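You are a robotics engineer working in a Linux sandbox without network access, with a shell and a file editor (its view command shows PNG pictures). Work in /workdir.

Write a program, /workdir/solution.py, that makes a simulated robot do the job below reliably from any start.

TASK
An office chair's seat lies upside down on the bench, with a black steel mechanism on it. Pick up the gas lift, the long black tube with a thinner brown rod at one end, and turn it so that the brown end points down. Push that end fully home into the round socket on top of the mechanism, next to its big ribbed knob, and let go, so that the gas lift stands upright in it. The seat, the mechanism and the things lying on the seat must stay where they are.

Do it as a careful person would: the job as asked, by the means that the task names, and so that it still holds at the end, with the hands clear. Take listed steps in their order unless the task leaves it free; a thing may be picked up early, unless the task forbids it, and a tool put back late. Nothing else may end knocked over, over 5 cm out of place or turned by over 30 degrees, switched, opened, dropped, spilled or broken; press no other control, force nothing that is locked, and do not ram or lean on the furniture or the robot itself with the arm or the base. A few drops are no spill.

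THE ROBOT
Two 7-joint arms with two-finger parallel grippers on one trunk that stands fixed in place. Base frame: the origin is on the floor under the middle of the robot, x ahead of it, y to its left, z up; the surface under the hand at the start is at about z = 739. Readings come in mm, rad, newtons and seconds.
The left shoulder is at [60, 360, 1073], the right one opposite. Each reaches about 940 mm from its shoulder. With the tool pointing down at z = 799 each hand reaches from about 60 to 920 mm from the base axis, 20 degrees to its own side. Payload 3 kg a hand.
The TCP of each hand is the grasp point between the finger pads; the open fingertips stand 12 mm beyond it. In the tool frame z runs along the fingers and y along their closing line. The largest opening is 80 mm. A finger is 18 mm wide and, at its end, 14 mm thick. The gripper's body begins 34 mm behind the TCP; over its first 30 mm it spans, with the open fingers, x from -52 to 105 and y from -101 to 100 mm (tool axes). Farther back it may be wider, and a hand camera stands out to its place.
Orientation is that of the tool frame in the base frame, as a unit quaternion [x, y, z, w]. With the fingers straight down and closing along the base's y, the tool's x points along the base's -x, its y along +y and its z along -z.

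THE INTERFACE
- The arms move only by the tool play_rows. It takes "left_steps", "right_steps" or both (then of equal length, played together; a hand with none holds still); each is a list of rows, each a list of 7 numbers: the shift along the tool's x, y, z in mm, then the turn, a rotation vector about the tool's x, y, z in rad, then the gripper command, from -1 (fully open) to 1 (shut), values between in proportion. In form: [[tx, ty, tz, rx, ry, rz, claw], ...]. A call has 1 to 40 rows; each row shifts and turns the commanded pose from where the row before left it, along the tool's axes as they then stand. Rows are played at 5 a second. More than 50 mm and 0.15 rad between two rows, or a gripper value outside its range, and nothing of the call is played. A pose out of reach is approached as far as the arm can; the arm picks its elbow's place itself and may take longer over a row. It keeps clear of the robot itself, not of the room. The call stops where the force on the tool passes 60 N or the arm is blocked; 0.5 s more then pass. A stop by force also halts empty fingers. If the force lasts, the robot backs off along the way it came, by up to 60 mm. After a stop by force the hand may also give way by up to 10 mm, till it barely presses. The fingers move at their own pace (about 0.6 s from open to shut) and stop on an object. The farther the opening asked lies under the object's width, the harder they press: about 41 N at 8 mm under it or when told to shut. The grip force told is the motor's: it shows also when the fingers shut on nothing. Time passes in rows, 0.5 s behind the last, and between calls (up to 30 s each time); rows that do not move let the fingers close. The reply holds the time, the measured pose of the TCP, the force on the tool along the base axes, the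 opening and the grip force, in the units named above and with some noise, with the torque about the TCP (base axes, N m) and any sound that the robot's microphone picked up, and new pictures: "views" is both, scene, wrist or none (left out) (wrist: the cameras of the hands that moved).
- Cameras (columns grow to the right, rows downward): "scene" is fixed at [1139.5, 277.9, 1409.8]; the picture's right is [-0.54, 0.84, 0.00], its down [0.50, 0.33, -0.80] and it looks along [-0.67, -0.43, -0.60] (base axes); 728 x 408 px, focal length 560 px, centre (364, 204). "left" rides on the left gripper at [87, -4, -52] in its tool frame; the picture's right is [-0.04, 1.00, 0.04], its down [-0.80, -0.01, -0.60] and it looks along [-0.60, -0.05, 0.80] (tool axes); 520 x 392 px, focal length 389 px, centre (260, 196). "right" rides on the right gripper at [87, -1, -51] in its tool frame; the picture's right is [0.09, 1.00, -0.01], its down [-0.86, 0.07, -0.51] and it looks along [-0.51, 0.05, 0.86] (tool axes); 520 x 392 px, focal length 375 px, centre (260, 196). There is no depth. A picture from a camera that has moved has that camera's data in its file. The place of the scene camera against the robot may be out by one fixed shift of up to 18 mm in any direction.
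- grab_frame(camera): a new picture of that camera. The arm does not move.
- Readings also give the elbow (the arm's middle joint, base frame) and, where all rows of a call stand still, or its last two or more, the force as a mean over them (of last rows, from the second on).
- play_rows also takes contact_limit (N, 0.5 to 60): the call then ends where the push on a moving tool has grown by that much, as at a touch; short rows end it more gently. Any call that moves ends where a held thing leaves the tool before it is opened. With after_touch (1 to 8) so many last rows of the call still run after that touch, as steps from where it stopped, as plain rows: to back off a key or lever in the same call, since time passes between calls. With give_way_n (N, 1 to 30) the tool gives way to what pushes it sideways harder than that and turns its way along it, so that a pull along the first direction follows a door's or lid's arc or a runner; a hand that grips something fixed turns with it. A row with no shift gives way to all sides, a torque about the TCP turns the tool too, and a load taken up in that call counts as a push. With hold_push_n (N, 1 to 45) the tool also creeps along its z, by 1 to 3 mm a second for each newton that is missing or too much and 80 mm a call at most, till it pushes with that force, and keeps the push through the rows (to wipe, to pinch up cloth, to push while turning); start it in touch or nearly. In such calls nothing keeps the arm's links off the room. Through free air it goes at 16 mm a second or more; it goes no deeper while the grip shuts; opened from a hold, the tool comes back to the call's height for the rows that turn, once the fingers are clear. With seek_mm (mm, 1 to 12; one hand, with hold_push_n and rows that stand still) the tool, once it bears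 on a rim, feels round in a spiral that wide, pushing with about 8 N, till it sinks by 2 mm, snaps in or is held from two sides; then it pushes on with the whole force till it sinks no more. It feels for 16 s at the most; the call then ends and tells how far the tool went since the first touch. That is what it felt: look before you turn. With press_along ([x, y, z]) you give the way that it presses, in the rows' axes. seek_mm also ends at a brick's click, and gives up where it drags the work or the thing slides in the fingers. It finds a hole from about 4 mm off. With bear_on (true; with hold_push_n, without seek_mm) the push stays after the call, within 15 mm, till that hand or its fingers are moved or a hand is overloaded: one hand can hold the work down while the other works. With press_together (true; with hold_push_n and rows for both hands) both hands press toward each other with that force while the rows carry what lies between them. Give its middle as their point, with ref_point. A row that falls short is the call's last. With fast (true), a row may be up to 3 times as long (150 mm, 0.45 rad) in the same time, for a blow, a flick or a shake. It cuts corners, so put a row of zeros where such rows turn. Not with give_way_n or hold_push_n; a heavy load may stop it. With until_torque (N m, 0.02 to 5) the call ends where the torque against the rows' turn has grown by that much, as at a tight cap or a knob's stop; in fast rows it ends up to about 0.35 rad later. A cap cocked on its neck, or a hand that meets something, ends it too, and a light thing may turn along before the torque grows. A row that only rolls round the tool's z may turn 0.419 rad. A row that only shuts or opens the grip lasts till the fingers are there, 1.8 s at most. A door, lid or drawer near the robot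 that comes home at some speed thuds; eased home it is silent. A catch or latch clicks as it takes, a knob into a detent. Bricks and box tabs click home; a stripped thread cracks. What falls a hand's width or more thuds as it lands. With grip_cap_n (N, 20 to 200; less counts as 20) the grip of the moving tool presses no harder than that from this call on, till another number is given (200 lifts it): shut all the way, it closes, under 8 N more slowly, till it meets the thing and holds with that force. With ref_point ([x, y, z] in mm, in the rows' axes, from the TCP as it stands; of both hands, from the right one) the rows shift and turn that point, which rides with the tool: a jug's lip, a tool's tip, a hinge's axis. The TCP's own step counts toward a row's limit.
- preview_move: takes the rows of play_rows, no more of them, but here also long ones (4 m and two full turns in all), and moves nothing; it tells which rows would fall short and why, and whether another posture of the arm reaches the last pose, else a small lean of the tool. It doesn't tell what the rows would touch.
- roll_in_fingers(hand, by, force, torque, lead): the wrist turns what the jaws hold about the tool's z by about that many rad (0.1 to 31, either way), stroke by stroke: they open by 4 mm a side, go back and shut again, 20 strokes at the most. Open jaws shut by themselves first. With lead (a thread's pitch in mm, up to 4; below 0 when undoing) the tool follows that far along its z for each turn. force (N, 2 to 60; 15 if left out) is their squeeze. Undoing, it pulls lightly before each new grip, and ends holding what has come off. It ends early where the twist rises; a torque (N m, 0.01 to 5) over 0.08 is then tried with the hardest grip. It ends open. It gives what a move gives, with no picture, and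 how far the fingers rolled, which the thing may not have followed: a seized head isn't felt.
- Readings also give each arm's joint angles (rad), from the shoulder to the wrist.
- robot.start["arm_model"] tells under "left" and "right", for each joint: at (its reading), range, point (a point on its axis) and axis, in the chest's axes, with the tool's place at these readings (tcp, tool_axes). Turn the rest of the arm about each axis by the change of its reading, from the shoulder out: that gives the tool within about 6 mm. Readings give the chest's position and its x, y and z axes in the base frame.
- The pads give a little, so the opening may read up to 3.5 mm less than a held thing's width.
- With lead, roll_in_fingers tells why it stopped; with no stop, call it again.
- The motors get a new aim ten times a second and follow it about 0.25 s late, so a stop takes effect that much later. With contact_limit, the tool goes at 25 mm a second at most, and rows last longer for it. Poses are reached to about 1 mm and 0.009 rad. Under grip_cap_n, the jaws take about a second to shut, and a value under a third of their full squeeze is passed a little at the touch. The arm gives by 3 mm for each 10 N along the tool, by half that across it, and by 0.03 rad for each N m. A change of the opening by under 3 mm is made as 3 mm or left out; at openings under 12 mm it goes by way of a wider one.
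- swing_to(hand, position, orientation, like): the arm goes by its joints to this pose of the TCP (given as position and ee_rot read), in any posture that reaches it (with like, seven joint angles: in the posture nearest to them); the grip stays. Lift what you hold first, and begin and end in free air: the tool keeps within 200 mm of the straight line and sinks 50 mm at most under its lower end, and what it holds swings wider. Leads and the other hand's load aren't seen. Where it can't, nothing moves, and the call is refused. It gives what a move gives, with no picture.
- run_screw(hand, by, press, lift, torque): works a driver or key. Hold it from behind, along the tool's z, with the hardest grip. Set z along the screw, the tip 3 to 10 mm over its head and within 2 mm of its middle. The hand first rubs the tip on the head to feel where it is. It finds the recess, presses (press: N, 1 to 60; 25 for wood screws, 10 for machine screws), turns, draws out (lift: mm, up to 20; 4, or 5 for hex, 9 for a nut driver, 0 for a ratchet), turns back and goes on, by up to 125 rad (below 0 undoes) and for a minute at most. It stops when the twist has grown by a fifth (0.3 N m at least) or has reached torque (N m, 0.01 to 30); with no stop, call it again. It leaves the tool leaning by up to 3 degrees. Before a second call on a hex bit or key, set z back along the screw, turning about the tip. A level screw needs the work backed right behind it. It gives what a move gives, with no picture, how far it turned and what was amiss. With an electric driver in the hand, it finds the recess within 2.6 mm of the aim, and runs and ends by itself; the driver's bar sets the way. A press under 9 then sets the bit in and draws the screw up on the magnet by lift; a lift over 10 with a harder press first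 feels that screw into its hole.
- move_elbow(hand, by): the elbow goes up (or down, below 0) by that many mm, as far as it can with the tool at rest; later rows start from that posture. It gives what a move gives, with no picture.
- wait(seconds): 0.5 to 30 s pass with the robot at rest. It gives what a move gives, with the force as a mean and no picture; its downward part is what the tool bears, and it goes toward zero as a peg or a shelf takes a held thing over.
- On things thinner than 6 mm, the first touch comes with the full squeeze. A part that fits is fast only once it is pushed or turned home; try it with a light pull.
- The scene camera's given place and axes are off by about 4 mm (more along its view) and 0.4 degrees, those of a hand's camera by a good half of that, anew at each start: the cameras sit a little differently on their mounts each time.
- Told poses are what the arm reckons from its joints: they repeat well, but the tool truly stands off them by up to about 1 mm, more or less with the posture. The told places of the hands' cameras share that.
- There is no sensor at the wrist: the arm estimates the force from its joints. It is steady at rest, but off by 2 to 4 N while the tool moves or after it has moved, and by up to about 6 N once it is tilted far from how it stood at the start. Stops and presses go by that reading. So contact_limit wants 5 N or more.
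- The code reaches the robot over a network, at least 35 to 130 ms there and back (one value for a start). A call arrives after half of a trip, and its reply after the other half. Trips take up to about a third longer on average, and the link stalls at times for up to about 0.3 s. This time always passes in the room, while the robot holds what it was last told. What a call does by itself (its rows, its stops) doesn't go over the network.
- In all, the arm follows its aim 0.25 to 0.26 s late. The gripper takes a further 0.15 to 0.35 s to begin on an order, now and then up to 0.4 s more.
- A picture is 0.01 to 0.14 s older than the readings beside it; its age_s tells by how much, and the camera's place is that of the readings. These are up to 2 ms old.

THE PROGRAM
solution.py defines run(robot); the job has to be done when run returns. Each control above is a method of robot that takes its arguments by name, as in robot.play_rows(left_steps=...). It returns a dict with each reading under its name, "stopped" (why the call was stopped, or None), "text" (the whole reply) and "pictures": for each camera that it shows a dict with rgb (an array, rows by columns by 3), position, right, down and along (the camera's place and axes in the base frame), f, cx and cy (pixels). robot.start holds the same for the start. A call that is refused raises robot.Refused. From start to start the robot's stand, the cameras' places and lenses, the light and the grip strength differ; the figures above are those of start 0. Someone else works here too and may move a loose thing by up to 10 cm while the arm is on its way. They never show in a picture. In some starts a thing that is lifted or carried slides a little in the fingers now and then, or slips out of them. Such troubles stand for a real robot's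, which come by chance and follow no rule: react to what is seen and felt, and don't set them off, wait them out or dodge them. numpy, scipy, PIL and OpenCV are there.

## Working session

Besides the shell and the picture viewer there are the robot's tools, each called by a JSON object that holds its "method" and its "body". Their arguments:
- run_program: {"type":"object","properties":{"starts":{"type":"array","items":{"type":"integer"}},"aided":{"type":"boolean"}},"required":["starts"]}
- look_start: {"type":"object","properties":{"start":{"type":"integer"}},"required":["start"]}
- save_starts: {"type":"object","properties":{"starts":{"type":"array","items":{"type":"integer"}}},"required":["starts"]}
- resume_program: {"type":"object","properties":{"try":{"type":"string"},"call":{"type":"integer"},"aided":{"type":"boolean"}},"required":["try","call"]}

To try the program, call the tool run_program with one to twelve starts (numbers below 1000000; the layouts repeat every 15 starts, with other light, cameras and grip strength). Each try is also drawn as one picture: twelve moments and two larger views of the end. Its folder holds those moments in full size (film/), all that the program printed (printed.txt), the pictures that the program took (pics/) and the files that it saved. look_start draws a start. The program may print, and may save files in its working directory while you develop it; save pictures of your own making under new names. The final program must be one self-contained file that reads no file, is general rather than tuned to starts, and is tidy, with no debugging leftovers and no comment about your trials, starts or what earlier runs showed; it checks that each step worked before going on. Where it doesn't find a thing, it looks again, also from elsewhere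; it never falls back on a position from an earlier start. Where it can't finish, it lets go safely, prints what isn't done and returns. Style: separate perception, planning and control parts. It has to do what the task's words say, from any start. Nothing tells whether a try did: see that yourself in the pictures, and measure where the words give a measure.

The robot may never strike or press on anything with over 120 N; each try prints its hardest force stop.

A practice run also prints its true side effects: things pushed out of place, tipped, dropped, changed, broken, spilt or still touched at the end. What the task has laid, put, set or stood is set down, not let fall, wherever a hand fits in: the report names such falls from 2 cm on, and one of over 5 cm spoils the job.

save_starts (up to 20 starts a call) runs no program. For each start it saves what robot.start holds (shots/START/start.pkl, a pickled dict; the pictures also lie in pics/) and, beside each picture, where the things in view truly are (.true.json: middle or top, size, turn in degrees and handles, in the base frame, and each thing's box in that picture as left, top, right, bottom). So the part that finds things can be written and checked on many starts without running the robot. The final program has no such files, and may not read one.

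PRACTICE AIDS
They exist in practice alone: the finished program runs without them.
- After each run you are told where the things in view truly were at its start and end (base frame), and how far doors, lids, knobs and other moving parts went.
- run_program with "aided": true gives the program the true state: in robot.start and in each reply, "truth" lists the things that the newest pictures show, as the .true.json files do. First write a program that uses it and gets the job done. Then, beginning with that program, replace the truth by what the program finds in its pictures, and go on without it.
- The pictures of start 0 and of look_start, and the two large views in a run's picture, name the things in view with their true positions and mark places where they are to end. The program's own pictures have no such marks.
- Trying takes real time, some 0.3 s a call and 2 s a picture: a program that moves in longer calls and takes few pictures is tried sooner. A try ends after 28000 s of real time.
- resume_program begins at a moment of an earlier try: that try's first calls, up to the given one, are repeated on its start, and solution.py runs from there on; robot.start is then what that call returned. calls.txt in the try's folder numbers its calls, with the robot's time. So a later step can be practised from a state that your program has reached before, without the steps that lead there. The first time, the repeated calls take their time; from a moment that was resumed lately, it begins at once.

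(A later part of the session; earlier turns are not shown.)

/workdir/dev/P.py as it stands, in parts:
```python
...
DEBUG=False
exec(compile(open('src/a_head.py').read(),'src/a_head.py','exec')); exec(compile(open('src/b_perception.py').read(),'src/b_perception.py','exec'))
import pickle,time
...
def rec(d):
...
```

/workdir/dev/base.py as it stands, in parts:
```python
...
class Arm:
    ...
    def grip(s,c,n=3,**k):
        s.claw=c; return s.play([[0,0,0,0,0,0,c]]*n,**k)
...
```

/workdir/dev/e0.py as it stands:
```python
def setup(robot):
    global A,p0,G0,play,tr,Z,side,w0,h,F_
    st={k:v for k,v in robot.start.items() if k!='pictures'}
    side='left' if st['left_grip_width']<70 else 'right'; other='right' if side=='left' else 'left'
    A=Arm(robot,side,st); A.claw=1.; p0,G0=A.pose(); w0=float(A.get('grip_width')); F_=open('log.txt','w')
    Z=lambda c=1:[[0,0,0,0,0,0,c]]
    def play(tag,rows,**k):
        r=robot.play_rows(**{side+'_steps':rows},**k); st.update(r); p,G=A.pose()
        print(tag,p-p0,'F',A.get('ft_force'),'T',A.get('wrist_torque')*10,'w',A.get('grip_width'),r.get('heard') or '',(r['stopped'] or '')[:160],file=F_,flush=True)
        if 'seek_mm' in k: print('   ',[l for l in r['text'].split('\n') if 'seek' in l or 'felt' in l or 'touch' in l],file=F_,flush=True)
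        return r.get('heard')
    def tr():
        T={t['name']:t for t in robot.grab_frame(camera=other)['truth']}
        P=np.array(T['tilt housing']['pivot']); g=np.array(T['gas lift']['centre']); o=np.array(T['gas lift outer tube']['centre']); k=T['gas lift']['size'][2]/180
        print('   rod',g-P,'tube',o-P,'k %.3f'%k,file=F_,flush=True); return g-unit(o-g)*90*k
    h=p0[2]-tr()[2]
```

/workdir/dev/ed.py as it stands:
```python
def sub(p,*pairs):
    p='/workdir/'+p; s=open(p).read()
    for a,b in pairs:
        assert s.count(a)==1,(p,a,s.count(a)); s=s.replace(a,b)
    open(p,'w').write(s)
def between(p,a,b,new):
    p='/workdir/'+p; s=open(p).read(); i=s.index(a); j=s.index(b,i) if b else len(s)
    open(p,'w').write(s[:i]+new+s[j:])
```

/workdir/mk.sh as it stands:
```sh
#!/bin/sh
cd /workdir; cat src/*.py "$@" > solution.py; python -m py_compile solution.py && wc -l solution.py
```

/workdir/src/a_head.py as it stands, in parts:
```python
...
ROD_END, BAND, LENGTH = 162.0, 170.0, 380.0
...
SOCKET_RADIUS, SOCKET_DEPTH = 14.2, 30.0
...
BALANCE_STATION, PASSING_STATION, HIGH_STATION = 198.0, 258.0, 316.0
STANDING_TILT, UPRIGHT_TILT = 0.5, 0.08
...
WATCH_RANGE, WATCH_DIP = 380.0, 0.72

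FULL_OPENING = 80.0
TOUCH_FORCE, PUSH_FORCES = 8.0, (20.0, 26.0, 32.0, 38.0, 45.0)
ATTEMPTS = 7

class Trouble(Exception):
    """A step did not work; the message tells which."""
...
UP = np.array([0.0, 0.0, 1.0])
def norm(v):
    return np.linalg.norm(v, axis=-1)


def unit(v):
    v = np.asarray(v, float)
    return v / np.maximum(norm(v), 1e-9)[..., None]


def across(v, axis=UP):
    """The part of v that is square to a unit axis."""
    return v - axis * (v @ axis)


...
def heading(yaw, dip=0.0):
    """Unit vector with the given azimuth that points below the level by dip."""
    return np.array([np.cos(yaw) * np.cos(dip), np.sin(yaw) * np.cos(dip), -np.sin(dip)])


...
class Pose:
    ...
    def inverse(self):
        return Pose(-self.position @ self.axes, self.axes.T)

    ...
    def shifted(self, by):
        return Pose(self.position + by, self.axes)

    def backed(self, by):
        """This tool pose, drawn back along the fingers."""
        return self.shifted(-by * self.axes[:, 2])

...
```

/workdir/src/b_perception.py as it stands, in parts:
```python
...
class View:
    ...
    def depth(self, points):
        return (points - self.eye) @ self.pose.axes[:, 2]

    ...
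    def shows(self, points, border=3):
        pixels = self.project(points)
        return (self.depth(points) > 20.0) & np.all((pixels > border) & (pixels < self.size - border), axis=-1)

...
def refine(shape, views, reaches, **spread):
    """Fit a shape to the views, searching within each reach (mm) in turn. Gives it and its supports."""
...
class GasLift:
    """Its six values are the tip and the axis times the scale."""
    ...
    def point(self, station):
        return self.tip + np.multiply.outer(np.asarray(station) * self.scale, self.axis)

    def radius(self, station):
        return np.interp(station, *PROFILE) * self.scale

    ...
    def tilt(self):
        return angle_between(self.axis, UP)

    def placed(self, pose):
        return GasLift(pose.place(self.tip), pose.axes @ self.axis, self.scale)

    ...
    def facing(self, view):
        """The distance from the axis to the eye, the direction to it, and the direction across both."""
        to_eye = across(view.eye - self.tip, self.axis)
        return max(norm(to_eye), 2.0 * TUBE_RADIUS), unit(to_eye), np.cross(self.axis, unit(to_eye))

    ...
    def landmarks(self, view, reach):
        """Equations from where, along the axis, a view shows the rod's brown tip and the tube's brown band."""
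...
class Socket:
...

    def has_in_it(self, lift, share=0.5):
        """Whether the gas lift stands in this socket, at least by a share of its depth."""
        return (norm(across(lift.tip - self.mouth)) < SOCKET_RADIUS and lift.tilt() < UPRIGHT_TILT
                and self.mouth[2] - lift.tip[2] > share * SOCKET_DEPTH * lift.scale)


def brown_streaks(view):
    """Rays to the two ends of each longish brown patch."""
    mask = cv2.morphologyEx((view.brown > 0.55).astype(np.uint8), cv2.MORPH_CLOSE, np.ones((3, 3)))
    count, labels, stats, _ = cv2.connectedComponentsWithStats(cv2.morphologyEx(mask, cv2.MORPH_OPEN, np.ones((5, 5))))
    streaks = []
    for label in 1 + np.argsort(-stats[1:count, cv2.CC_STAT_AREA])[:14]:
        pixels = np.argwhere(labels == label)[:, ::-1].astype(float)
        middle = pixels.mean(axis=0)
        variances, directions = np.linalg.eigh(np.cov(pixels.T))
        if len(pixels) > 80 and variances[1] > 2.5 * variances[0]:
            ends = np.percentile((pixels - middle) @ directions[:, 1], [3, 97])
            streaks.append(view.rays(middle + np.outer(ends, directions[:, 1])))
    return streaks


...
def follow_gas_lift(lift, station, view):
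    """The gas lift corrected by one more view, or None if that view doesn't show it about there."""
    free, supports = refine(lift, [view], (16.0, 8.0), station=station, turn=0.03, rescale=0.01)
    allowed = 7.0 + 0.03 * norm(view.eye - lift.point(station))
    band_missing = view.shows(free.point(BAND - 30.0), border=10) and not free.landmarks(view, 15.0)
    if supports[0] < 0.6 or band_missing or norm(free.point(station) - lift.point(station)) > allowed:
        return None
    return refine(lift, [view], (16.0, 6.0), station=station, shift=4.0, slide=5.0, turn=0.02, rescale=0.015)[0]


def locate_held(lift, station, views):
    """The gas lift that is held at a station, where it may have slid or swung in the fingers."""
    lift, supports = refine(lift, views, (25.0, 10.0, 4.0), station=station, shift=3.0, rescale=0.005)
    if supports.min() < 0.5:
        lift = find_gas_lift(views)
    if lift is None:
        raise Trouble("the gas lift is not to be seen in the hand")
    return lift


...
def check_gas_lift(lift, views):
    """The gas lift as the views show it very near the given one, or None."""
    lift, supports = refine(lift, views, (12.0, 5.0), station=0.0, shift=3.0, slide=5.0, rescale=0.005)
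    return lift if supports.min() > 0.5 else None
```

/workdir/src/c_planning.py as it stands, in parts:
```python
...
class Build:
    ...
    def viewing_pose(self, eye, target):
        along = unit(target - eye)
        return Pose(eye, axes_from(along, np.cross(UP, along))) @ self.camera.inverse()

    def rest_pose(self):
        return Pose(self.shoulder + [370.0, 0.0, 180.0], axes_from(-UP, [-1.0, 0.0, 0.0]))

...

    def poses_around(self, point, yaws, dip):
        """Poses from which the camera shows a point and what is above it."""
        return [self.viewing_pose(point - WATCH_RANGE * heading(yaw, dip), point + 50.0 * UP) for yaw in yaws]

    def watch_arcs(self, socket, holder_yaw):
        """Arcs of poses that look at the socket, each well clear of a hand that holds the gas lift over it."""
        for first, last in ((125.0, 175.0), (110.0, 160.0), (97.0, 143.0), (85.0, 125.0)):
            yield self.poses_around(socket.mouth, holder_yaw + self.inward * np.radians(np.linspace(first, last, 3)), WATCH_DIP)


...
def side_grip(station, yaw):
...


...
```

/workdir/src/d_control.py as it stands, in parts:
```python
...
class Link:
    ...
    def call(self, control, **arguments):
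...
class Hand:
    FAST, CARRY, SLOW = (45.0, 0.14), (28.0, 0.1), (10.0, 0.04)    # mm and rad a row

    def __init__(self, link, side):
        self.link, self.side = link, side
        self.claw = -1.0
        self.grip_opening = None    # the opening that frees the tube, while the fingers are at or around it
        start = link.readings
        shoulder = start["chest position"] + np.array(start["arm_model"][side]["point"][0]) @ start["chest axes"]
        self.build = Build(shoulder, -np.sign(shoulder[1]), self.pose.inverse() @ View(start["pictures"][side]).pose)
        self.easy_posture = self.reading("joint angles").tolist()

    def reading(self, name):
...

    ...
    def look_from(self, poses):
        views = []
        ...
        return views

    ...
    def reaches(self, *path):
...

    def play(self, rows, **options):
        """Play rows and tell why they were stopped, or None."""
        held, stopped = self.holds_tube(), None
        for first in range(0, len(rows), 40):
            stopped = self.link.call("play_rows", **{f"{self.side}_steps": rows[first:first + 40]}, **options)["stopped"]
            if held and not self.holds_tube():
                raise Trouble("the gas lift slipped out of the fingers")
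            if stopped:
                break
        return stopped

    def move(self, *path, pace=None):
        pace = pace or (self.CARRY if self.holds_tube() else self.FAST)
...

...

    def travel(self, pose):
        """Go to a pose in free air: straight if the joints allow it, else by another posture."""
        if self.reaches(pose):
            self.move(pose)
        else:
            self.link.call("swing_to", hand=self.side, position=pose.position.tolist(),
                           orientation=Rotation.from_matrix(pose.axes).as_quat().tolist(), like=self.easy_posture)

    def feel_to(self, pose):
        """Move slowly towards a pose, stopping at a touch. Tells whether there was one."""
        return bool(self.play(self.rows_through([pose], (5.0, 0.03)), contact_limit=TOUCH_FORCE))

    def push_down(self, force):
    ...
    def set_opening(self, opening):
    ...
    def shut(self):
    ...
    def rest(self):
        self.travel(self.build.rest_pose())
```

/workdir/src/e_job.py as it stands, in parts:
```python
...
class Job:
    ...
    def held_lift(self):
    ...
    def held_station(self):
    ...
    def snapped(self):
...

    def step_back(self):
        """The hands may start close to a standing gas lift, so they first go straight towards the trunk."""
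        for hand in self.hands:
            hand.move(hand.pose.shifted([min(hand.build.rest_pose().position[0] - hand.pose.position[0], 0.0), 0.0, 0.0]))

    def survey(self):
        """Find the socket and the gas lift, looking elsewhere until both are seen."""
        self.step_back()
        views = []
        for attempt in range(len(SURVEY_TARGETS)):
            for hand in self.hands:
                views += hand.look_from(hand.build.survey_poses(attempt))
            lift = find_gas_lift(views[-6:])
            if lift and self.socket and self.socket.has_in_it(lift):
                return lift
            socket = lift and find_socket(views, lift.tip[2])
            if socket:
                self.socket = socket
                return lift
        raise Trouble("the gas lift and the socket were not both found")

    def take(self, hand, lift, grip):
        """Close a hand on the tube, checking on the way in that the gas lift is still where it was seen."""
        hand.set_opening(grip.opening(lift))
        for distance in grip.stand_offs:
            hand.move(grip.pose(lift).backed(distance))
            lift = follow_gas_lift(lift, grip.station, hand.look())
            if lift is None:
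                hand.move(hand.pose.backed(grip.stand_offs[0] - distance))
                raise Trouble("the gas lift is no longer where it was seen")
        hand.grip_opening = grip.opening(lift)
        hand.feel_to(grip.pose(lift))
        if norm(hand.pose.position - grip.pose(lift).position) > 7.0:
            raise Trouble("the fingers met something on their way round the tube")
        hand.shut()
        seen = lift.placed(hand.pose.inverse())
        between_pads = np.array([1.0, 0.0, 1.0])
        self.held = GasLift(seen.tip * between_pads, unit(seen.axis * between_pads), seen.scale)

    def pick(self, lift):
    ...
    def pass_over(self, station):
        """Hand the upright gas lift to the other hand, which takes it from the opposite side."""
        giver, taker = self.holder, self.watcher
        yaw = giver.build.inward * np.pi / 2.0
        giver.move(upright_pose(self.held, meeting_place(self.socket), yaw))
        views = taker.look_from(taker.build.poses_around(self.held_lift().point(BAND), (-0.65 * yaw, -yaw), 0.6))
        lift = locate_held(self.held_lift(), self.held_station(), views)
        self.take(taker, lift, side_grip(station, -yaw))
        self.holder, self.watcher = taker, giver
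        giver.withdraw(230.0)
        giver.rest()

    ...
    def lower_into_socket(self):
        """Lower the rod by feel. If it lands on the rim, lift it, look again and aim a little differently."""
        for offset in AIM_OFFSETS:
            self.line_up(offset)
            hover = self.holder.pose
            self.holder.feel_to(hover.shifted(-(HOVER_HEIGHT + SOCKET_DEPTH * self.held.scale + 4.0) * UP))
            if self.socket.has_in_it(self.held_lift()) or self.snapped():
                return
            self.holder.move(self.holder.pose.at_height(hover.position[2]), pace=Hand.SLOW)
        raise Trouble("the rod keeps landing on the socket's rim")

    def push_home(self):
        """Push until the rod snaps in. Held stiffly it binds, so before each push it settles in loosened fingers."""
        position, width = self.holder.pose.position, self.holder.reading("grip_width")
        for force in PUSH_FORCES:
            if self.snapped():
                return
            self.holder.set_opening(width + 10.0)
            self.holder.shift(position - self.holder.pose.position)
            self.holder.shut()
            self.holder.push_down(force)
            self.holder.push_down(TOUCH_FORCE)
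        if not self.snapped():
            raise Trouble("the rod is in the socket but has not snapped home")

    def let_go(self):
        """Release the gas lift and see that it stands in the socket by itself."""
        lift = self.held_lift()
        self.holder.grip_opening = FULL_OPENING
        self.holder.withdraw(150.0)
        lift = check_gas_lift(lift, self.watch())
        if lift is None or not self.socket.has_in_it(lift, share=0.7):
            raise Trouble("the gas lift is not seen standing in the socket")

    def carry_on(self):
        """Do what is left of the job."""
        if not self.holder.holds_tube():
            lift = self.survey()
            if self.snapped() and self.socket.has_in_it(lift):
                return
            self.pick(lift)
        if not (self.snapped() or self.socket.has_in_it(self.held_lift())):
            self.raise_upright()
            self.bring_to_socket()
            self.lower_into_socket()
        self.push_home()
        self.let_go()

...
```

{"method": "resume_program", "body": {"try": "runs/021_start6", "call": 95, "aided": true}}

```text
start 6: the program ran to its end; ended at 149 s after 8 calls; force stops 0; side effects: gas tube is still touched; picture: runs/023_start6/film.png
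truly, at the start (base frame, mm): tilt housing middle [681.0, 122.0, 854.0], turned to -0.0 degrees (shut 0.0, open 10.0); gas lift outer tube middle [739.0, -250.0, 1031.0], slid to -0.0 (shut 0.0, open 106.0); tilt tension knob middle [634.0, 125.0, 911.0], turned to 0.0 degrees (shut 0.0, open 720.0); gas lift middle [740.0, -250.0, 838.0], turned -94.0 degrees; seat height lever middle [712.0, -101.0, 870.0], turned to -0.0 degrees (shut 0.0, open 9.0); machine screw middle [578.0, 73.0, 833.0], turned -93.0 degrees; machine screw middle [679.0, 212.0, 827.0], turned 77.0 degrees; chair tilt mechanism middle [702.0, 121.0, 843.0], turned -93.0 degrees; long cross-head screwdriver middle [564.0, 13.0, 835.0], turned -17.0 degrees; chair seat middle [696.0, 121.0, 788.0], turned -93.0 degrees; sponge middle [698.0, -460.0, 759.0]
truly, at the end (base frame, mm): tilt housing middle [681.0, 122.0, 854.0], turned to -0.0 degrees (shut 0.0, open 10.0); gas lift outer tube middle [724.0, 118.0, 1159.0], slid to -0.0 (shut 0.0, open 106.0); gas lift middle [726.0, 119.0, 966.0], turned -63.0 degrees; tilt tension knob middle [634.0, 125.0, 911.0], turned to 0.0 degrees (shut 0.0, open 720.0); machine screw middle [679.0, 212.0, 827.0], turned 77.0 degrees; machine screw middle [578.0, 73.0, 833.0], turned -93.0 degrees; chair tilt mechanism middle [702.0, 121.0, 843.0], turned -93.0 degrees; long cross-head screwdriver middle [564.0, 13.0, 835.0], turned -17.0 degrees; chair seat middle [696.0, 121.0, 788.0], turned -93.0 degrees; seat height lever middle [712.0, -101.0, 870.0], turned to -0.0 degrees (shut 0.0, open 9.0)
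truly, parts that move: tilt housing turns from 0 (shut) to 10 (open) degrees: -0 at the start, -0 to -0 on the way, -0 at the end; gas lift outer tube slides from 0 (shut) to 106 (open) mm: -0 at the start, -0 to -0 on the way, -0 at the end; tilt tension knob turns from 0 (shut) to 720 (open) degrees: 0 at the start, 0 to 0 on the way, 0 at the end; seat height lever turns from 0 (shut) to 9 (open) degrees: -0 at the start, -0 to -0 on the way, -0 at the end
```

{"method": "resume_program", "body": {"try": "runs/021_start5", "call": 49, "aided": true}}

```text
start 5: the program ran to its end; ended at 90 s after 7 calls; force stops 0; side effects: gas tube is still touched; picture: runs/024_start5/film.png
truly, at the start (base frame, mm): tilt housing middle [692.0, 95.0, 868.0], turned to -0.0 degrees (shut 0.0, open 10.0); gas lift outer tube middle [731.0, -269.0, 1045.0], slid to -0.0 (shut 0.0, open 107.0); tilt tension knob middle [645.0, 101.0, 925.0], turned to 0.0 degrees (shut 0.0, open 720.0); seat height lever middle [708.0, -130.0, 884.0], turned to -0.0 degrees (shut 0.0, open 9.0); gas lift middle [731.0, -269.0, 851.0], turned -92.0 degrees; machine screw middle [697.0, 185.0, 840.0], turned 73.0 degrees; long cross-head screwdriver middle [568.0, -6.0, 849.0], turned -21.0 degrees; machine screw middle [586.0, 53.0, 846.0], turned -97.0 degrees; chair tilt mechanism middle [713.0, 93.0, 856.0], turned -97.0 degrees; chair seat middle [707.0, 93.0, 801.0], turned -97.0 degrees; sponge middle [636.0, -516.0, 772.0]
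truly, at the end (base frame, mm): tilt housing middle [688.0, 94.0, 868.0], turned to -0.0 degrees (shut 0.0, open 10.0); gas lift outer tube middle [734.0, 88.0, 1172.0], slid to -0.0 (shut 0.0, open 107.0); gas lift middle [734.0, 88.0, 979.0], turned -64.0 degrees; tilt tension knob middle [641.0, 100.0, 925.0], turned to 0.0 degrees (shut 0.0, open 720.0); machine screw middle [696.0, 185.0, 840.0], turned 73.0 degrees; machine screw middle [585.0, 53.0, 846.0], turned -97.0 degrees; chair tilt mechanism middle [709.0, 91.0, 856.0], turned -97.0 degrees; long cross-head screwdriver middle [567.0, -6.0, 848.0], turned -20.0 degrees; seat height lever middle [703.0, -132.0, 884.0], turned to -0.0 degrees (shut 0.0, open 9.0); chair seat middle [707.0, 93.0, 801.0], turned -97.0 degrees
truly, parts that move: tilt housing turns from 0 (shut) to 10 (open) degrees: -0 at the start, -0 to -0 on the way, -0 at the end; gas lift outer tube slides from 0 (shut) to 107 (open) mm: -0 at the start, -0 to -0 on the way, -0 at the end; tilt tension knob turns from 0 (shut) to 720 (open) degrees: 0 at the start, 0 to 0 on the way, 0 at the end; seat height lever turns from 0 (shut) to 9 (open) degrees: -0 at the start, -0 to -0 on the way, -0 at the end
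```

```bash
cd /workdir && tail -n 30 runs/023*/log.txt runs/024*/log.txt | cut -c1-500
```

```text
==> runs/023_start6/log.txt <==
   rod [  2.   1. 117.] tube [  1.   2. 310.] k 1.067
seek4 [-1.   1.1  0.1] F [ 0.8 -0.5  0.5] T [-1.5  1.2  5.7] w 51.2  
    ['the right tool went since the first touch: [-1.1, 0.8, 0.0]']
   rod [  2.   1. 117.] tube [  0.   3. 310.] k 1.067
unload [-0.6  1.4  0.1] F [ 1.1 -0.9 -6. ] T [-4.4  1.1  6.7] w 51.2  
seek8 [-2.  -4.5  0.1] F [1.  1.4 1.3] T [1.5 1.1 4.9] w 51.2  
    ['the right tool went since the first touch: [-0.5, -5.7, -0.1]']
   rod [  1.   0. 117.] tube [ -1.  -1. 310.] k 1.067
unload [-2.3 -4.8  0.2] F [-0.4  0.2 -6.4] T [-1.2  1.2  4.4] w 51.2  

==> runs/024_start5/log.txt <==
   rod [  3.  -1. 117.] tube [  4.  -3. 310.] k 1.067
seek4 [-0.2  0.   0. ] F [-0.3  0.  -2.4] T [-0.2  5.4  7.3] w 52.2  
    ['the right tool went since the first touch: [-0.1, 0.0, 0.0]']
   rod [  3.  -1. 117.] tube [  4.  -3. 310.] k 1.067
unload [-1.3  0.3 -0.2] F [-0.3 -0.5 -5.9] T [1.8 3.6 6.5] w 52.2  
seek8 [-5.4  0.9 -3.2] F [ 2.9  0.8 -3.3] T [-1.7  1.4  5.9] w 52.5 snap stopped in row 10 (right hand): it sank and bears again, or is held from two sides; the commanded pose is now the measured one
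    ['the right tool went since the first touch: [-4.5, 1.3, -3.0]']
   rod [  2.  -1. 116.] tube [  2.  -1. 309.] k 1.067
```

```bash
cd /workdir && cat > dev/e9.py <<'EOF'
def run(robot):
    setup(robot)
    play('open',Z(-1)*3); tr()
    play('wait',Z(-1)*8); tr()
    play('back',[[0,0,-10,0,0,0,-1]]*6); tr()
    play('wait',Z(-1)*8); tr()
    play('fwd',[[0,0,10,0,0,0,-1]]*6); tr()
    play('shut',Z()*3); tr()
    for F in (15,20,25,30,35,40,45):
        if play('push%d'%F,Z(1)*8,hold_push_n=F,press_along=[-1,0,0]): break
    tr()
EOF
cat dev/base.py dev/e0.py dev/e9.py > solution.py
```

```text
(no output)
```

{"method": "resume_program", "body": {"try": "runs/021_start6", "call": 95, "aided": true}}

```text
start 6: the program ran to its end; ended at 138 s after 22 calls; force stops 0; side effects: gas tube is still touched; picture: runs/025_start6/film.png
truly, at the start (base frame, mm): tilt housing middle [681.0, 122.0, 854.0], turned to -0.0 degrees (shut 0.0, open 10.0); gas lift outer tube middle [739.0, -250.0, 1031.0], slid to -0.0 (shut 0.0, open 106.0); tilt tension knob middle [634.0, 125.0, 911.0], turned to 0.0 degrees (shut 0.0, open 720.0); gas lift middle [740.0, -250.0, 838.0], turned -94.0 degrees; seat height lever middle [712.0, -101.0, 870.0], turned to -0.0 degrees (shut 0.0, open 9.0); machine screw middle [578.0, 73.0, 833.0], turned -93.0 degrees; machine screw middle [679.0, 212.0, 827.0], turned 77.0 degrees; chair tilt mechanism middle [702.0, 121.0, 843.0], turned -93.0 degrees; long cross-head screwdriver middle [564.0, 13.0, 835.0], turned -17.0 degrees; chair seat middle [696.0, 121.0, 788.0], turned -93.0 degrees; sponge middle [698.0, -460.0, 759.0]
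truly, at the end (base frame, mm): tilt housing middle [681.0, 122.0, 854.0], turned to -0.0 degrees (shut 0.0, open 10.0); gas lift outer tube middle [727.0, 119.0, 1158.0], slid to 0.0 (shut 0.0, open 106.0); gas lift middle [727.0, 119.0, 965.0], turned -63.0 degrees; tilt tension knob middle [634.0, 124.0, 911.0], turned to 0.0 degrees (shut 0.0, open 720.0); machine screw middle [679.0, 212.0, 827.0], turned 77.0 degrees; machine screw middle [578.0, 73.0, 833.0], turned -93.0 degrees; chair tilt mechanism middle [702.0, 121.0, 843.0], turned -93.0 degrees; long cross-head screwdriver middle [564.0, 13.0, 835.0], turned -17.0 degrees; chair seat middle [696.0, 121.0, 788.0], turned -93.0 degrees; seat height lever middle [711.0, -102.0, 870.0], turned to -0.0 degrees (shut 0.0, open 9.0)
truly, parts that move: tilt housing turns from 0 (shut) to 10 (open) degrees: -0 at the start, -0 to -0 on the way, -0 at the end; gas lift outer tube slides from 0 (shut) to 106 (open) mm: -0 at the start, -0 to -0 on the way, 0 at the end; tilt tension knob turns from 0 (shut) to 720 (open) degrees: 0 at the start, 0 to 0 on the way, 0 at the end; seat height lever turns from 0 (shut) to 9 (open) degrees: -0 at the start, -0 to -0 on the way, -0 at the end
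```

{"method": "resume_program", "body": {"try": "runs/021_start5", "call": 49, "aided": true}}

```text
start 5: the program ran to its end; ended at 73 s after 17 calls; force stops 0; side effects: gas tube is still touched; picture: runs/026_start5/film.png
truly, at the start (base frame, mm): tilt housing middle [692.0, 95.0, 868.0], turned to -0.0 degrees (shut 0.0, open 10.0); gas lift outer tube middle [731.0, -269.0, 1045.0], slid to -0.0 (shut 0.0, open 107.0); tilt tension knob middle [645.0, 101.0, 925.0], turned to 0.0 degrees (shut 0.0, open 720.0); seat height lever middle [708.0, -130.0, 884.0], turned to -0.0 degrees (shut 0.0, open 9.0); gas lift middle [731.0, -269.0, 851.0], turned -92.0 degrees; machine screw middle [697.0, 185.0, 840.0], turned 73.0 degrees; long cross-head screwdriver middle [568.0, -6.0, 849.0], turned -21.0 degrees; machine screw middle [586.0, 53.0, 846.0], turned -97.0 degrees; chair tilt mechanism middle [713.0, 93.0, 856.0], turned -97.0 degrees; chair seat middle [707.0, 93.0, 801.0], turned -97.0 degrees; sponge middle [636.0, -516.0, 772.0]
truly, at the end (base frame, mm): tilt housing middle [692.0, 95.0, 868.0], turned to -0.0 degrees (shut 0.0, open 10.0); gas lift outer tube middle [739.0, 90.0, 1172.0], slid to -0.0 (shut 0.0, open 107.0); gas lift middle [739.0, 90.0, 979.0], turned -66.0 degrees; tilt tension knob middle [645.0, 101.0, 925.0], turned to 0.0 degrees (shut 0.0, open 720.0); machine screw middle [697.0, 185.0, 840.0], turned 73.0 degrees; machine screw middle [586.0, 53.0, 846.0], turned -97.0 degrees; chair tilt mechanism middle [713.0, 93.0, 856.0], turned -97.0 degrees; long cross-head screwdriver middle [568.0, -6.0, 849.0], turned -21.0 degrees; chair seat middle [707.0, 93.0, 801.0], turned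 -97.0 degrees; seat height lever middle [708.0, -130.0, 884.0], turned to -0.0 degrees (shut 0.0, open 9.0)
truly, parts that move: tilt housing turns from 0 (shut) to 10 (open) degrees: -0 at the start, -0 to -0 on the way, -0 at the end; gas lift outer tube slides from 0 (shut) to 107 (open) mm: -0 at the start, -0 to -0 on the way, -0 at the end; tilt tension knob turns from 0 (shut) to 720 (open) degrees: 0 at the start, 0 to 0 on the way, 0 at the end; seat height lever turns from 0 (shut) to 9 (open) degrees: -0 at the start, -0 to -0 on the way, -0 at the end
```

```bash
cd /workdir && tail -n 30 runs/025*/log.txt runs/026*/log.txt | cut -c1-300
```

```text
==> runs/025_start6/log.txt <==
   rod [  2.   1. 117.] tube [  1.   2. 310.] k 1.067
open [0. 0. 0.] F [-0.7 -2.   1.6] T [-2.5  3.4  6.3] w 80.0  
   rod [  2.   0. 114.] tube [  2.   0. 308.] k 1.067
wait [0. 0. 0.] F [-0.9 -2.1  1.7] T [-2.7  3.4  6.2] w 80.0  
   rod [  3.   0. 114.] tube [  3.   0. 308.] k 1.067
back [ -6.3 -59.8   0.1] F [-0.4  0.5  0.4] T [-1.2  4.2  6.2] w 80.0  
   rod [  3.   0. 114.] tube [  3.   0. 308.] k 1.067
wait [ -6.2 -59.7  -0.2] F [-0.5  0.2  0.2] T [-1.1  4.3  6.1] w 80.0  
   rod [  3.   0. 114.] tube [  3.   0. 308.] k 1.067
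fwd [-0.3  0.6 -0.3] F [-0.7 -0.7  0.2] T [-1.8  3.3  4.9] w 80.0  
   rod [  3.   0. 114.] tube [  3.   0. 308.] k 1.067
shut [ 2.5 -1.3  1.5] F [8.5 1.8 5.5] T [-3.7  7.6  5.2] w 50.9 snap 
   rod [  2.   0. 116.] tube [  2.   0. 309.] k 1.067
push15 [ 2.5 -1.3  1.5] F [10.8  2.6 14.6] T [-3.4  8.2  4.6] w 50.9  
push20 [ 2.5 -1.3  1.5] F [10.8  1.1 20.7] T [-4.   9.5  5.1] w 50.9  
push25 [ 2.4 -1.3  1.5] F [12.1  1.8 25.2] T [-3.9  9.8  4.9] w 50.9  
push30 [ 2.4 -1.4  1.4] F [10.8  1.6 29.5] T [-3.6 10.7  5. ] w 50.9  
push35 [ 2.3 -1.4  1.4] F [12.7  2.3 36. ] T [-3.1 11.1  5.2] w 50.9  
push40 [ 2.3 -1.5  1.4] F [13.9  2.8 40.5] T [-2.6 12.   4.8] w 50.9  
push45 [ 2.2 -1.5  1.3] F [15.7  3.4 46.4] T [-2.2 11.7  5.2] w 50.9  
   rod [  2.   0. 116.] tube [  2.   0. 309.] k 1.067

==> runs/026_start5/log.txt <==
   rod [  3.  -1. 117.] tube [  4.  -3. 310.] k 1.067
open [-0.1  0.   0. ] F [ 0.7 -0.6 -1.6] T [ 1.3 -0.8  4.1] w 79.9  
   rod [  2.   0. 114.] tube [  3.   0. 308.] k 1.067
wait [-0.1  0.   0. ] F [ 0.6 -0.6 -1.6] T [ 1.3 -0.8  4. ] w 79.9  
   rod [  2.   0. 114.] tube [  2.   0. 308.] k 1.067
back [ -9.  -59.6  -0.3] F [1.1 0.  0.2] T [-2.3  1.6  6.5] w 79.9  
   rod [  2.   0. 114.] tube [  2.   0. 308.] k 1.067
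wait [ -9.  -59.3  -0.4] F [ 1.  -0.2  0.1] T [-2.3  1.6  6.5] w 79.9  
   rod [  2.   0. 114.] tube [  2.   0. 308.] k 1.067
fwd [-0.2  0.  -0.2] F [ 1.9 -0.4 -0.9] T [ 0.7 -0.4  5.4] w 79.9  
   rod [  2.   0. 114.] tube [  2.   0. 308.] k 1.067
shut [-0.5  0.1 -0.1] F [ 1.6 -0.4 -1.2] T [ 1.2 -0.2  6.3] w 52.5  
   rod [  3.   0. 114.] tube [  4.   0. 308.] k 1.067
push15 [-1.6 -0.6  0. ] F [ 0.8 -0.6 15.5] T [1.1 3.1 4.9] w 52.5  
push20 [-1.9  0.2  0.9] F [ 2.6  0.6 20. ] T [2.1 4.2 7.5] w 52.2 snap 
   rod [  3.   0. 116.] tube [  3.   0. 309.] k 1.067
```

```bash
cd /workdir && cat > /tmp/ed2.py <<'EOF'
import sys; sys.path.insert(0,'dev')
from ed import *
sub('src/a_head.py',
('''TOUCH_FORCE, PUSH_FORCES = 8.0, (20.0, 26.0, 32.0, 38.0, 45.0)
''','''TOUCH_FORCE, PUSH_FORCES = 8.0, (25.0, 35.0, 45.0)
'''))
between('src/b_perception.py','    def has_in_it','\n\ndef brown_streaks','''    def depth_of(self, lift):
        """How far the rod's tip is under the mouth, as a share of the socket's depth."""
        return (self.mouth[2] - lift.tip[2]) / (SOCKET_DEPTH * lift.scale)

    def bears(self, lift):
        """Whether the gas lift stands upright on this socket. How deep is not asked: a hidden tip can't be placed."""
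        return norm(across(lift.tip - self.mouth)) < SOCKET_RADIUS and lift.tilt() < UPRIGHT_TILT and self.depth_of(lift) > -0.5
''')
sub('src/b_perception.py',
('''    band_missing = view.shows(free.point(BAND - 30.0), border=10) and not free.landmarks(view, 15.0)
''','''    band = free.point(BAND) + free.radius(BAND) * free.facing(view)[1]
    band_missing = view.shows(band, border=35) and not free.landmarks(view, 15.0)
'''))
sub('src/d_control.py',
('''        if stopped:
            raise Trouble(f"a free move was {stopped}")
''','''        if stopped:
            raise Trouble(f"a free move was {stopped}")
        if norm(self.pose.position - path[-1].position) > 15.0:
            raise Trouble("the arm fell short of its goal")
'''))
between('src/d_control.py','    def travel(','    def feel_to','''    def swing(self, pose):
        self.link.call("swing_to", hand=self.side, position=pose.position.tolist(),
                       orientation=Rotation.from_matrix(pose.axes).as_quat().tolist(), like=self.easy_posture.tolist())

    def travel(self, pose, *onward):
        """Go to a pose in free air: straight if the joints allow that and the onward path, else by another posture."""
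        if self.reaches(pose, *onward):
            self.move(pose)
        else:
            self.swing(pose)

''')
sub('src/d_control.py',('self.reading("joint angles").tolist()','self.reading("joint angles")'),
('''        self.travel(self.build.rest_pose())
''','''        self.travel(self.build.rest_pose())
        if np.abs(self.reading("joint angles") - self.easy_posture).max() > 1.5:
            self.swing(self.build.rest_pose())
'''))
sub('src/e_job.py',
('self.socket.has_in_it(lift):\n                return lift','self.socket.bears(lift):\n                return lift'),
('self.snapped() and self.socket.has_in_it(lift)','self.snapped() and self.socket.bears(lift)'),
('not self.socket.has_in_it(lift, share=0.7)','not self.socket.bears(lift)'),
('''            if self.socket.has_in_it(self.held_lift()) or self.snapped():
''','''            if self.rod_is_in():
'''),
('''        if not (self.snapped() or self.socket.has_in_it(self.held_lift())):
            self.raise''','''        if not self.rod_is_in():
            self.raise'''),
('''            if not (self.snapped() or self.socket.has_in_it(self.held_lift())):
''','''            if not self.rod_is_in():
'''),
('''    def step_back(self):''','''    def rod_is_in(self):
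        lift = self.held_lift()
        return self.snapped() or (self.socket.bears(lift) and self.socket.depth_of(lift) > 0.5)

    def step_back(self):'''),
('''        views = taker.look_from(taker.build.poses_around(self.held_lift().point(BAND), (-0.65 * yaw, -yaw), 0.6))
        lift = locate_held(self.held_lift(), self.held_station(), views)
        self.take(taker, lift, side_grip(station, -yaw))
''','''        lift, grip = self.held_lift(), side_grip(station, -yaw)
        aslant, opposite = (side_grip(PASSING_STATION, -share * yaw).pose(lift).backed(240.0) for share in (0.7, 1.0))
        taker.travel(aslant, opposite, grip.pose(lift))
        self.take(taker, locate_held(lift, self.held_station(), taker.look_from([aslant, opposite])), grip)
'''))
between('src/e_job.py','    def push_home','    def let_go','''    def settle(self, sway):
        """Held stiffly the rod catches just short of the bottom. Free to lean, it finds the middle and sinks."""
        self.holder.set_opening(FULL_OPENING)
        if sway:
            pose = self.holder.pose
            self.holder.move(*(pose.shifted(by * pose.axes[:, 1]) for by in (sway, -sway, 0.0)), pace=Hand.CREEP)
        self.link.call("wait", seconds=1.0)
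        self.holder.shut()

    def push_home(self):
        for sway in (0.0, 12.0, 20.0):
            if not self.snapped():
                self.settle(sway)
            for force in PUSH_FORCES:
                self.holder.push_down(force)
                if self.snapped():
                    break
            self.holder.push_down(TOUCH_FORCE)
            if self.snapped():
                return
        raise Trouble("the rod is in the socket but has not snapped home")

''')
sub('src/d_control.py',
('FAST, CARRY, SLOW = (45.0, 0.14), (28.0, 0.1), (10.0, 0.04) ','FAST, CARRY, SLOW, CREEP = (45.0, 0.14), (28.0, 0.1), (10.0, 0.04), (5.0, 0.03) '),
('[pose], (5.0, 0.03))','[pose], self.CREEP)'))
between('src/c_planning.py','    def poses_around','    def watch_arcs','')
sub('src/c_planning.py',
('''            yield self.poses_around(socket.mouth, holder_yaw + self.inward * np.radians(np.linspace(first, last, 3)), WATCH_DIP)
''','''            yaws = holder_yaw + self.inward * np.radians(np.linspace(first, last, 3))
            yield [self.viewing_pose(socket.mouth - WATCH_RANGE * heading(yaw, WATCH_DIP), socket.mouth + 50.0 * UP)
                   for yaw in yaws]
'''))
EOF
python /tmp/ed2.py && ./mk.sh dev/wrap.py; grep -E "find_gas" runs/021_start3/log.txt | head -5 | cut -c1-200;  grep -E "find_gas" runs/021_start5/log.txt | head -5 | cut -c1-200
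cat > dev/t5.py <<'EOF'
import sys,glob; sys.path.insert(0,'dev')
from P import *
for d in sys.argv[1:]:
    o=[]
    for name,args,res in rec(d):
        if name!='follow_gas_lift': continue
        lift,station,view=args
        free,sup=refine(lift,[view],(16.,8.),station=station,turn=.03,rescale=.01)
        o.append('%s%.2f/%d/%d'%('' if follow_gas_lift(*args) else 'X',sup[0],norm(free.point(station)-lift.point(station)),len(free.landmarks(view,15.))))
    print(d[5:],*o[:24])
EOF
python dev/t5.py runs/013_* runs/014_* runs/021_*
```

```text
1106 solution.py
    >> find_gas_lift lift [ 757.91 -255.45  763.27] ax [ 0.16 -0.21 57.3 ] k 1.045 err tip [-1.09  1.55  9.77] s260 [-0.35  0.54  2.71] k 0.975
    >> find_gas_lift lift [779.7   98.01 909.61] ax [-0.8   0.17 57.29] k 0.934 err tip [ 2.7  -0.99 28.11] s260 [-0.69 -0.26 -7.8 ] k 0.871
    >> find_gas_lift None
    >> find_gas_lift lift [782.75  95.44 905.94] ax [-2.94  0.58 57.22] k 0.981 err tip [ 5.75 -3.56 24.44] s260 [-7.33 -0.98  0.39] k 0.915
    >> find_gas_lift lift [781.   97.5 903.9] ax [-1.53  0.31 57.28] k 0.969 err tip [ 4.  -1.5 22.4] s260 [-2.71 -0.15 -4.44] k 0.904
    >> find_gas_lift lift [ 724.38 -265.91  769.2 ] ax [ 0.76 -0.03 57.29] k 1.031 err tip [-6.62  3.09 14.2 ] s260 [-3.05  2.96  4.79] k 0.966
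    >> find_gas_lift lift [733.03  88.58 911.35] ax [-0.36  0.3  57.3 ] k 0.947 err tip [-2.97 -0.42 28.35] s260 [-4.53  0.85 -2.7 ] k 0.888
    >> find_gas_lift lift [737.42  87.01 913.18] ax [-3.38  2.48 57.15] k 1.003 err tip [ 1.42 -1.99 30.18] s260 [-13.96   9.3   12.93] k 0.940
    >> find_gas_lift lift [741.11  83.93 910.81] ax [-4.01  1.74 57.13] k 0.995 err tip [ 5.11 -5.07 27.81] s260 [-12.98   2.78   8.4 ] k 0.933
    >> find_gas_lift lift [732.98  88.34 912.  ] ax [-0.49  0.37 57.3 ] k 0.947 err tip [-3.02 -0.66 29.  ] s260 [-5.11  0.91 -2.15] k 0.888
013_start0 0.89/4/1 0.85/1/0 0.78/1/0
013_start1 0.78/1/2 0.80/2/2 0.88/1/1 0.87/5/2 0.87/5/1 0.92/4/0
013_start10 0.81/6/2 0.83/1/2 0.73/3/1
013_start3 0.91/3/2 0.89/2/1 0.74/1/0
013_start4 0.82/1/2 0.86/4/1 0.81/4/1 0.85/1/2 0.85/3/1 0.76/8/1
014_start3 0.90/4/2 0.88/4/1 0.77/2/0
014_start4 0.84/2/2 0.84/4/1 0.78/2/1 0.90/4/2 0.89/4/1 0.79/8/1
021_start0 0.90/2/1 0.84/2/0 0.88/6/1 0.87/0/0 0.90/4/1 0.83/0/0 0.89/3/1 0.85/0/0 0.88/5/1 0.87/1/0 0.71/0/0 0.74/7/2 0.78/10/1 0.85/4/0 0.76/11/2 0.78/8/1 0.82/4/0 0.78/9/2 0.81/8/1 0.85/5/1
021_start1 0.77/2/2 0.78/3/2 0.86/2/1 0.89/7/2 0.88/4/2 0.88/2/2 0.88/10/2 0.87/5/2 0.88/3/2 0.86/7/2 0.87/4/2 0.88/3/2 0.88/8/2 0.88/5/2 0.90/4/2 0.85/8/2 0.86/6/2 0.91/4/2 0.86/9/2 0.85/6/2 0.88/5/2 0.86/9/2 0.87/7/2 0.86/5/2
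021_start2 0.83/9/2 0.78/8/2 0.80/7/1
021_start3 0.92/4/2 0.88/1/1 0.77/1/0
021_start4 0.84/3/2 0.83/4/1 0.77/5/1 0.92/7/2 0.87/4/1 0.83/8/1
021_start5 0.94/5/1 0.92/0/0 0.85/1/0
021_start6 0.94/4/1 0.82/5/1 0.69/2/0 0.87/7/1 0.94/2/1 0.85/1/0
021_start7 0.88/6/1 0.92/0/0 0.81/1/0
```

```bash
cd /workdir && cat > /tmp/ed3.py <<'EOF'
import sys; sys.path.insert(0,'dev')
from ed import *
sub('src/a_head.py',('FULL_OPENING = 80.0','FULL_OPENING, PAD_GIVE = 80.0, 1.0'))
sub('src/b_perception.py',('allowed = 7.0 + 0.03','allowed = 9.0 + 0.03'),
('''def locate_held(''','''def between_pads(lift, tool, width):
    """The gas lift in the frame of a tool that has shut on it: the pads centre it and measure its scale."""
    seen, in_plane = lift.placed(tool.inverse()), np.array([1.0, 0.0, 1.0])
    station, axis = lift.station(tool.position), unit(seen.axis * in_plane)
    scale = float(lift.scale * (width + PAD_GIVE) / (2.0 * lift.radius(station)))
    return GasLift(seen.point(station) * in_plane - station * scale * axis, axis, scale)


def locate_held('''))
sub('src/e_job.py',('''        seen = lift.placed(hand.pose.inverse())
        between_pads = np.array([1.0, 0.0, 1.0])
        self.held = GasLift(seen.tip * between_pads, unit(seen.axis * between_pads), seen.scale)
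''','''        self.held = between_pads(lift, hand.pose, hand.reading("grip_width"))
'''))
EOF
python /tmp/ed3.py && ./mk.sh dev/wrap.py
cat > dev/s2.sh <<'EOF'
#!/bin/sh
# compact seating summary
for d in /workdir/runs/$1_*; do echo "== $(basename $d)"; grep -E "contact_limit|hold_push_n': [2-4]|snap|thud|check_gas|TROUBLE|SHORT|swing" $d/log.txt | grep -v "take<.*contact" | sed -e 's/ q \[[^]]*\]//' -e 's/  */ /g' -e 's/play_ //' -e "s/'hold_push_n': //" -e "s/'contact_limit': //" -e 's/ t [0-9.]*//' -e 's/push_home//' -e 's/stopped in row.*/STOP/' -e 's/lower_into_socket/low/' -e 's/.*check_gas_lift.*ax/ ax/' -e 's/ k .*//' | cut -c1-130 | head -${2:-8}; done
EOF
chmod +x dev/s2.sh
```

```text
1112 solution.py
```

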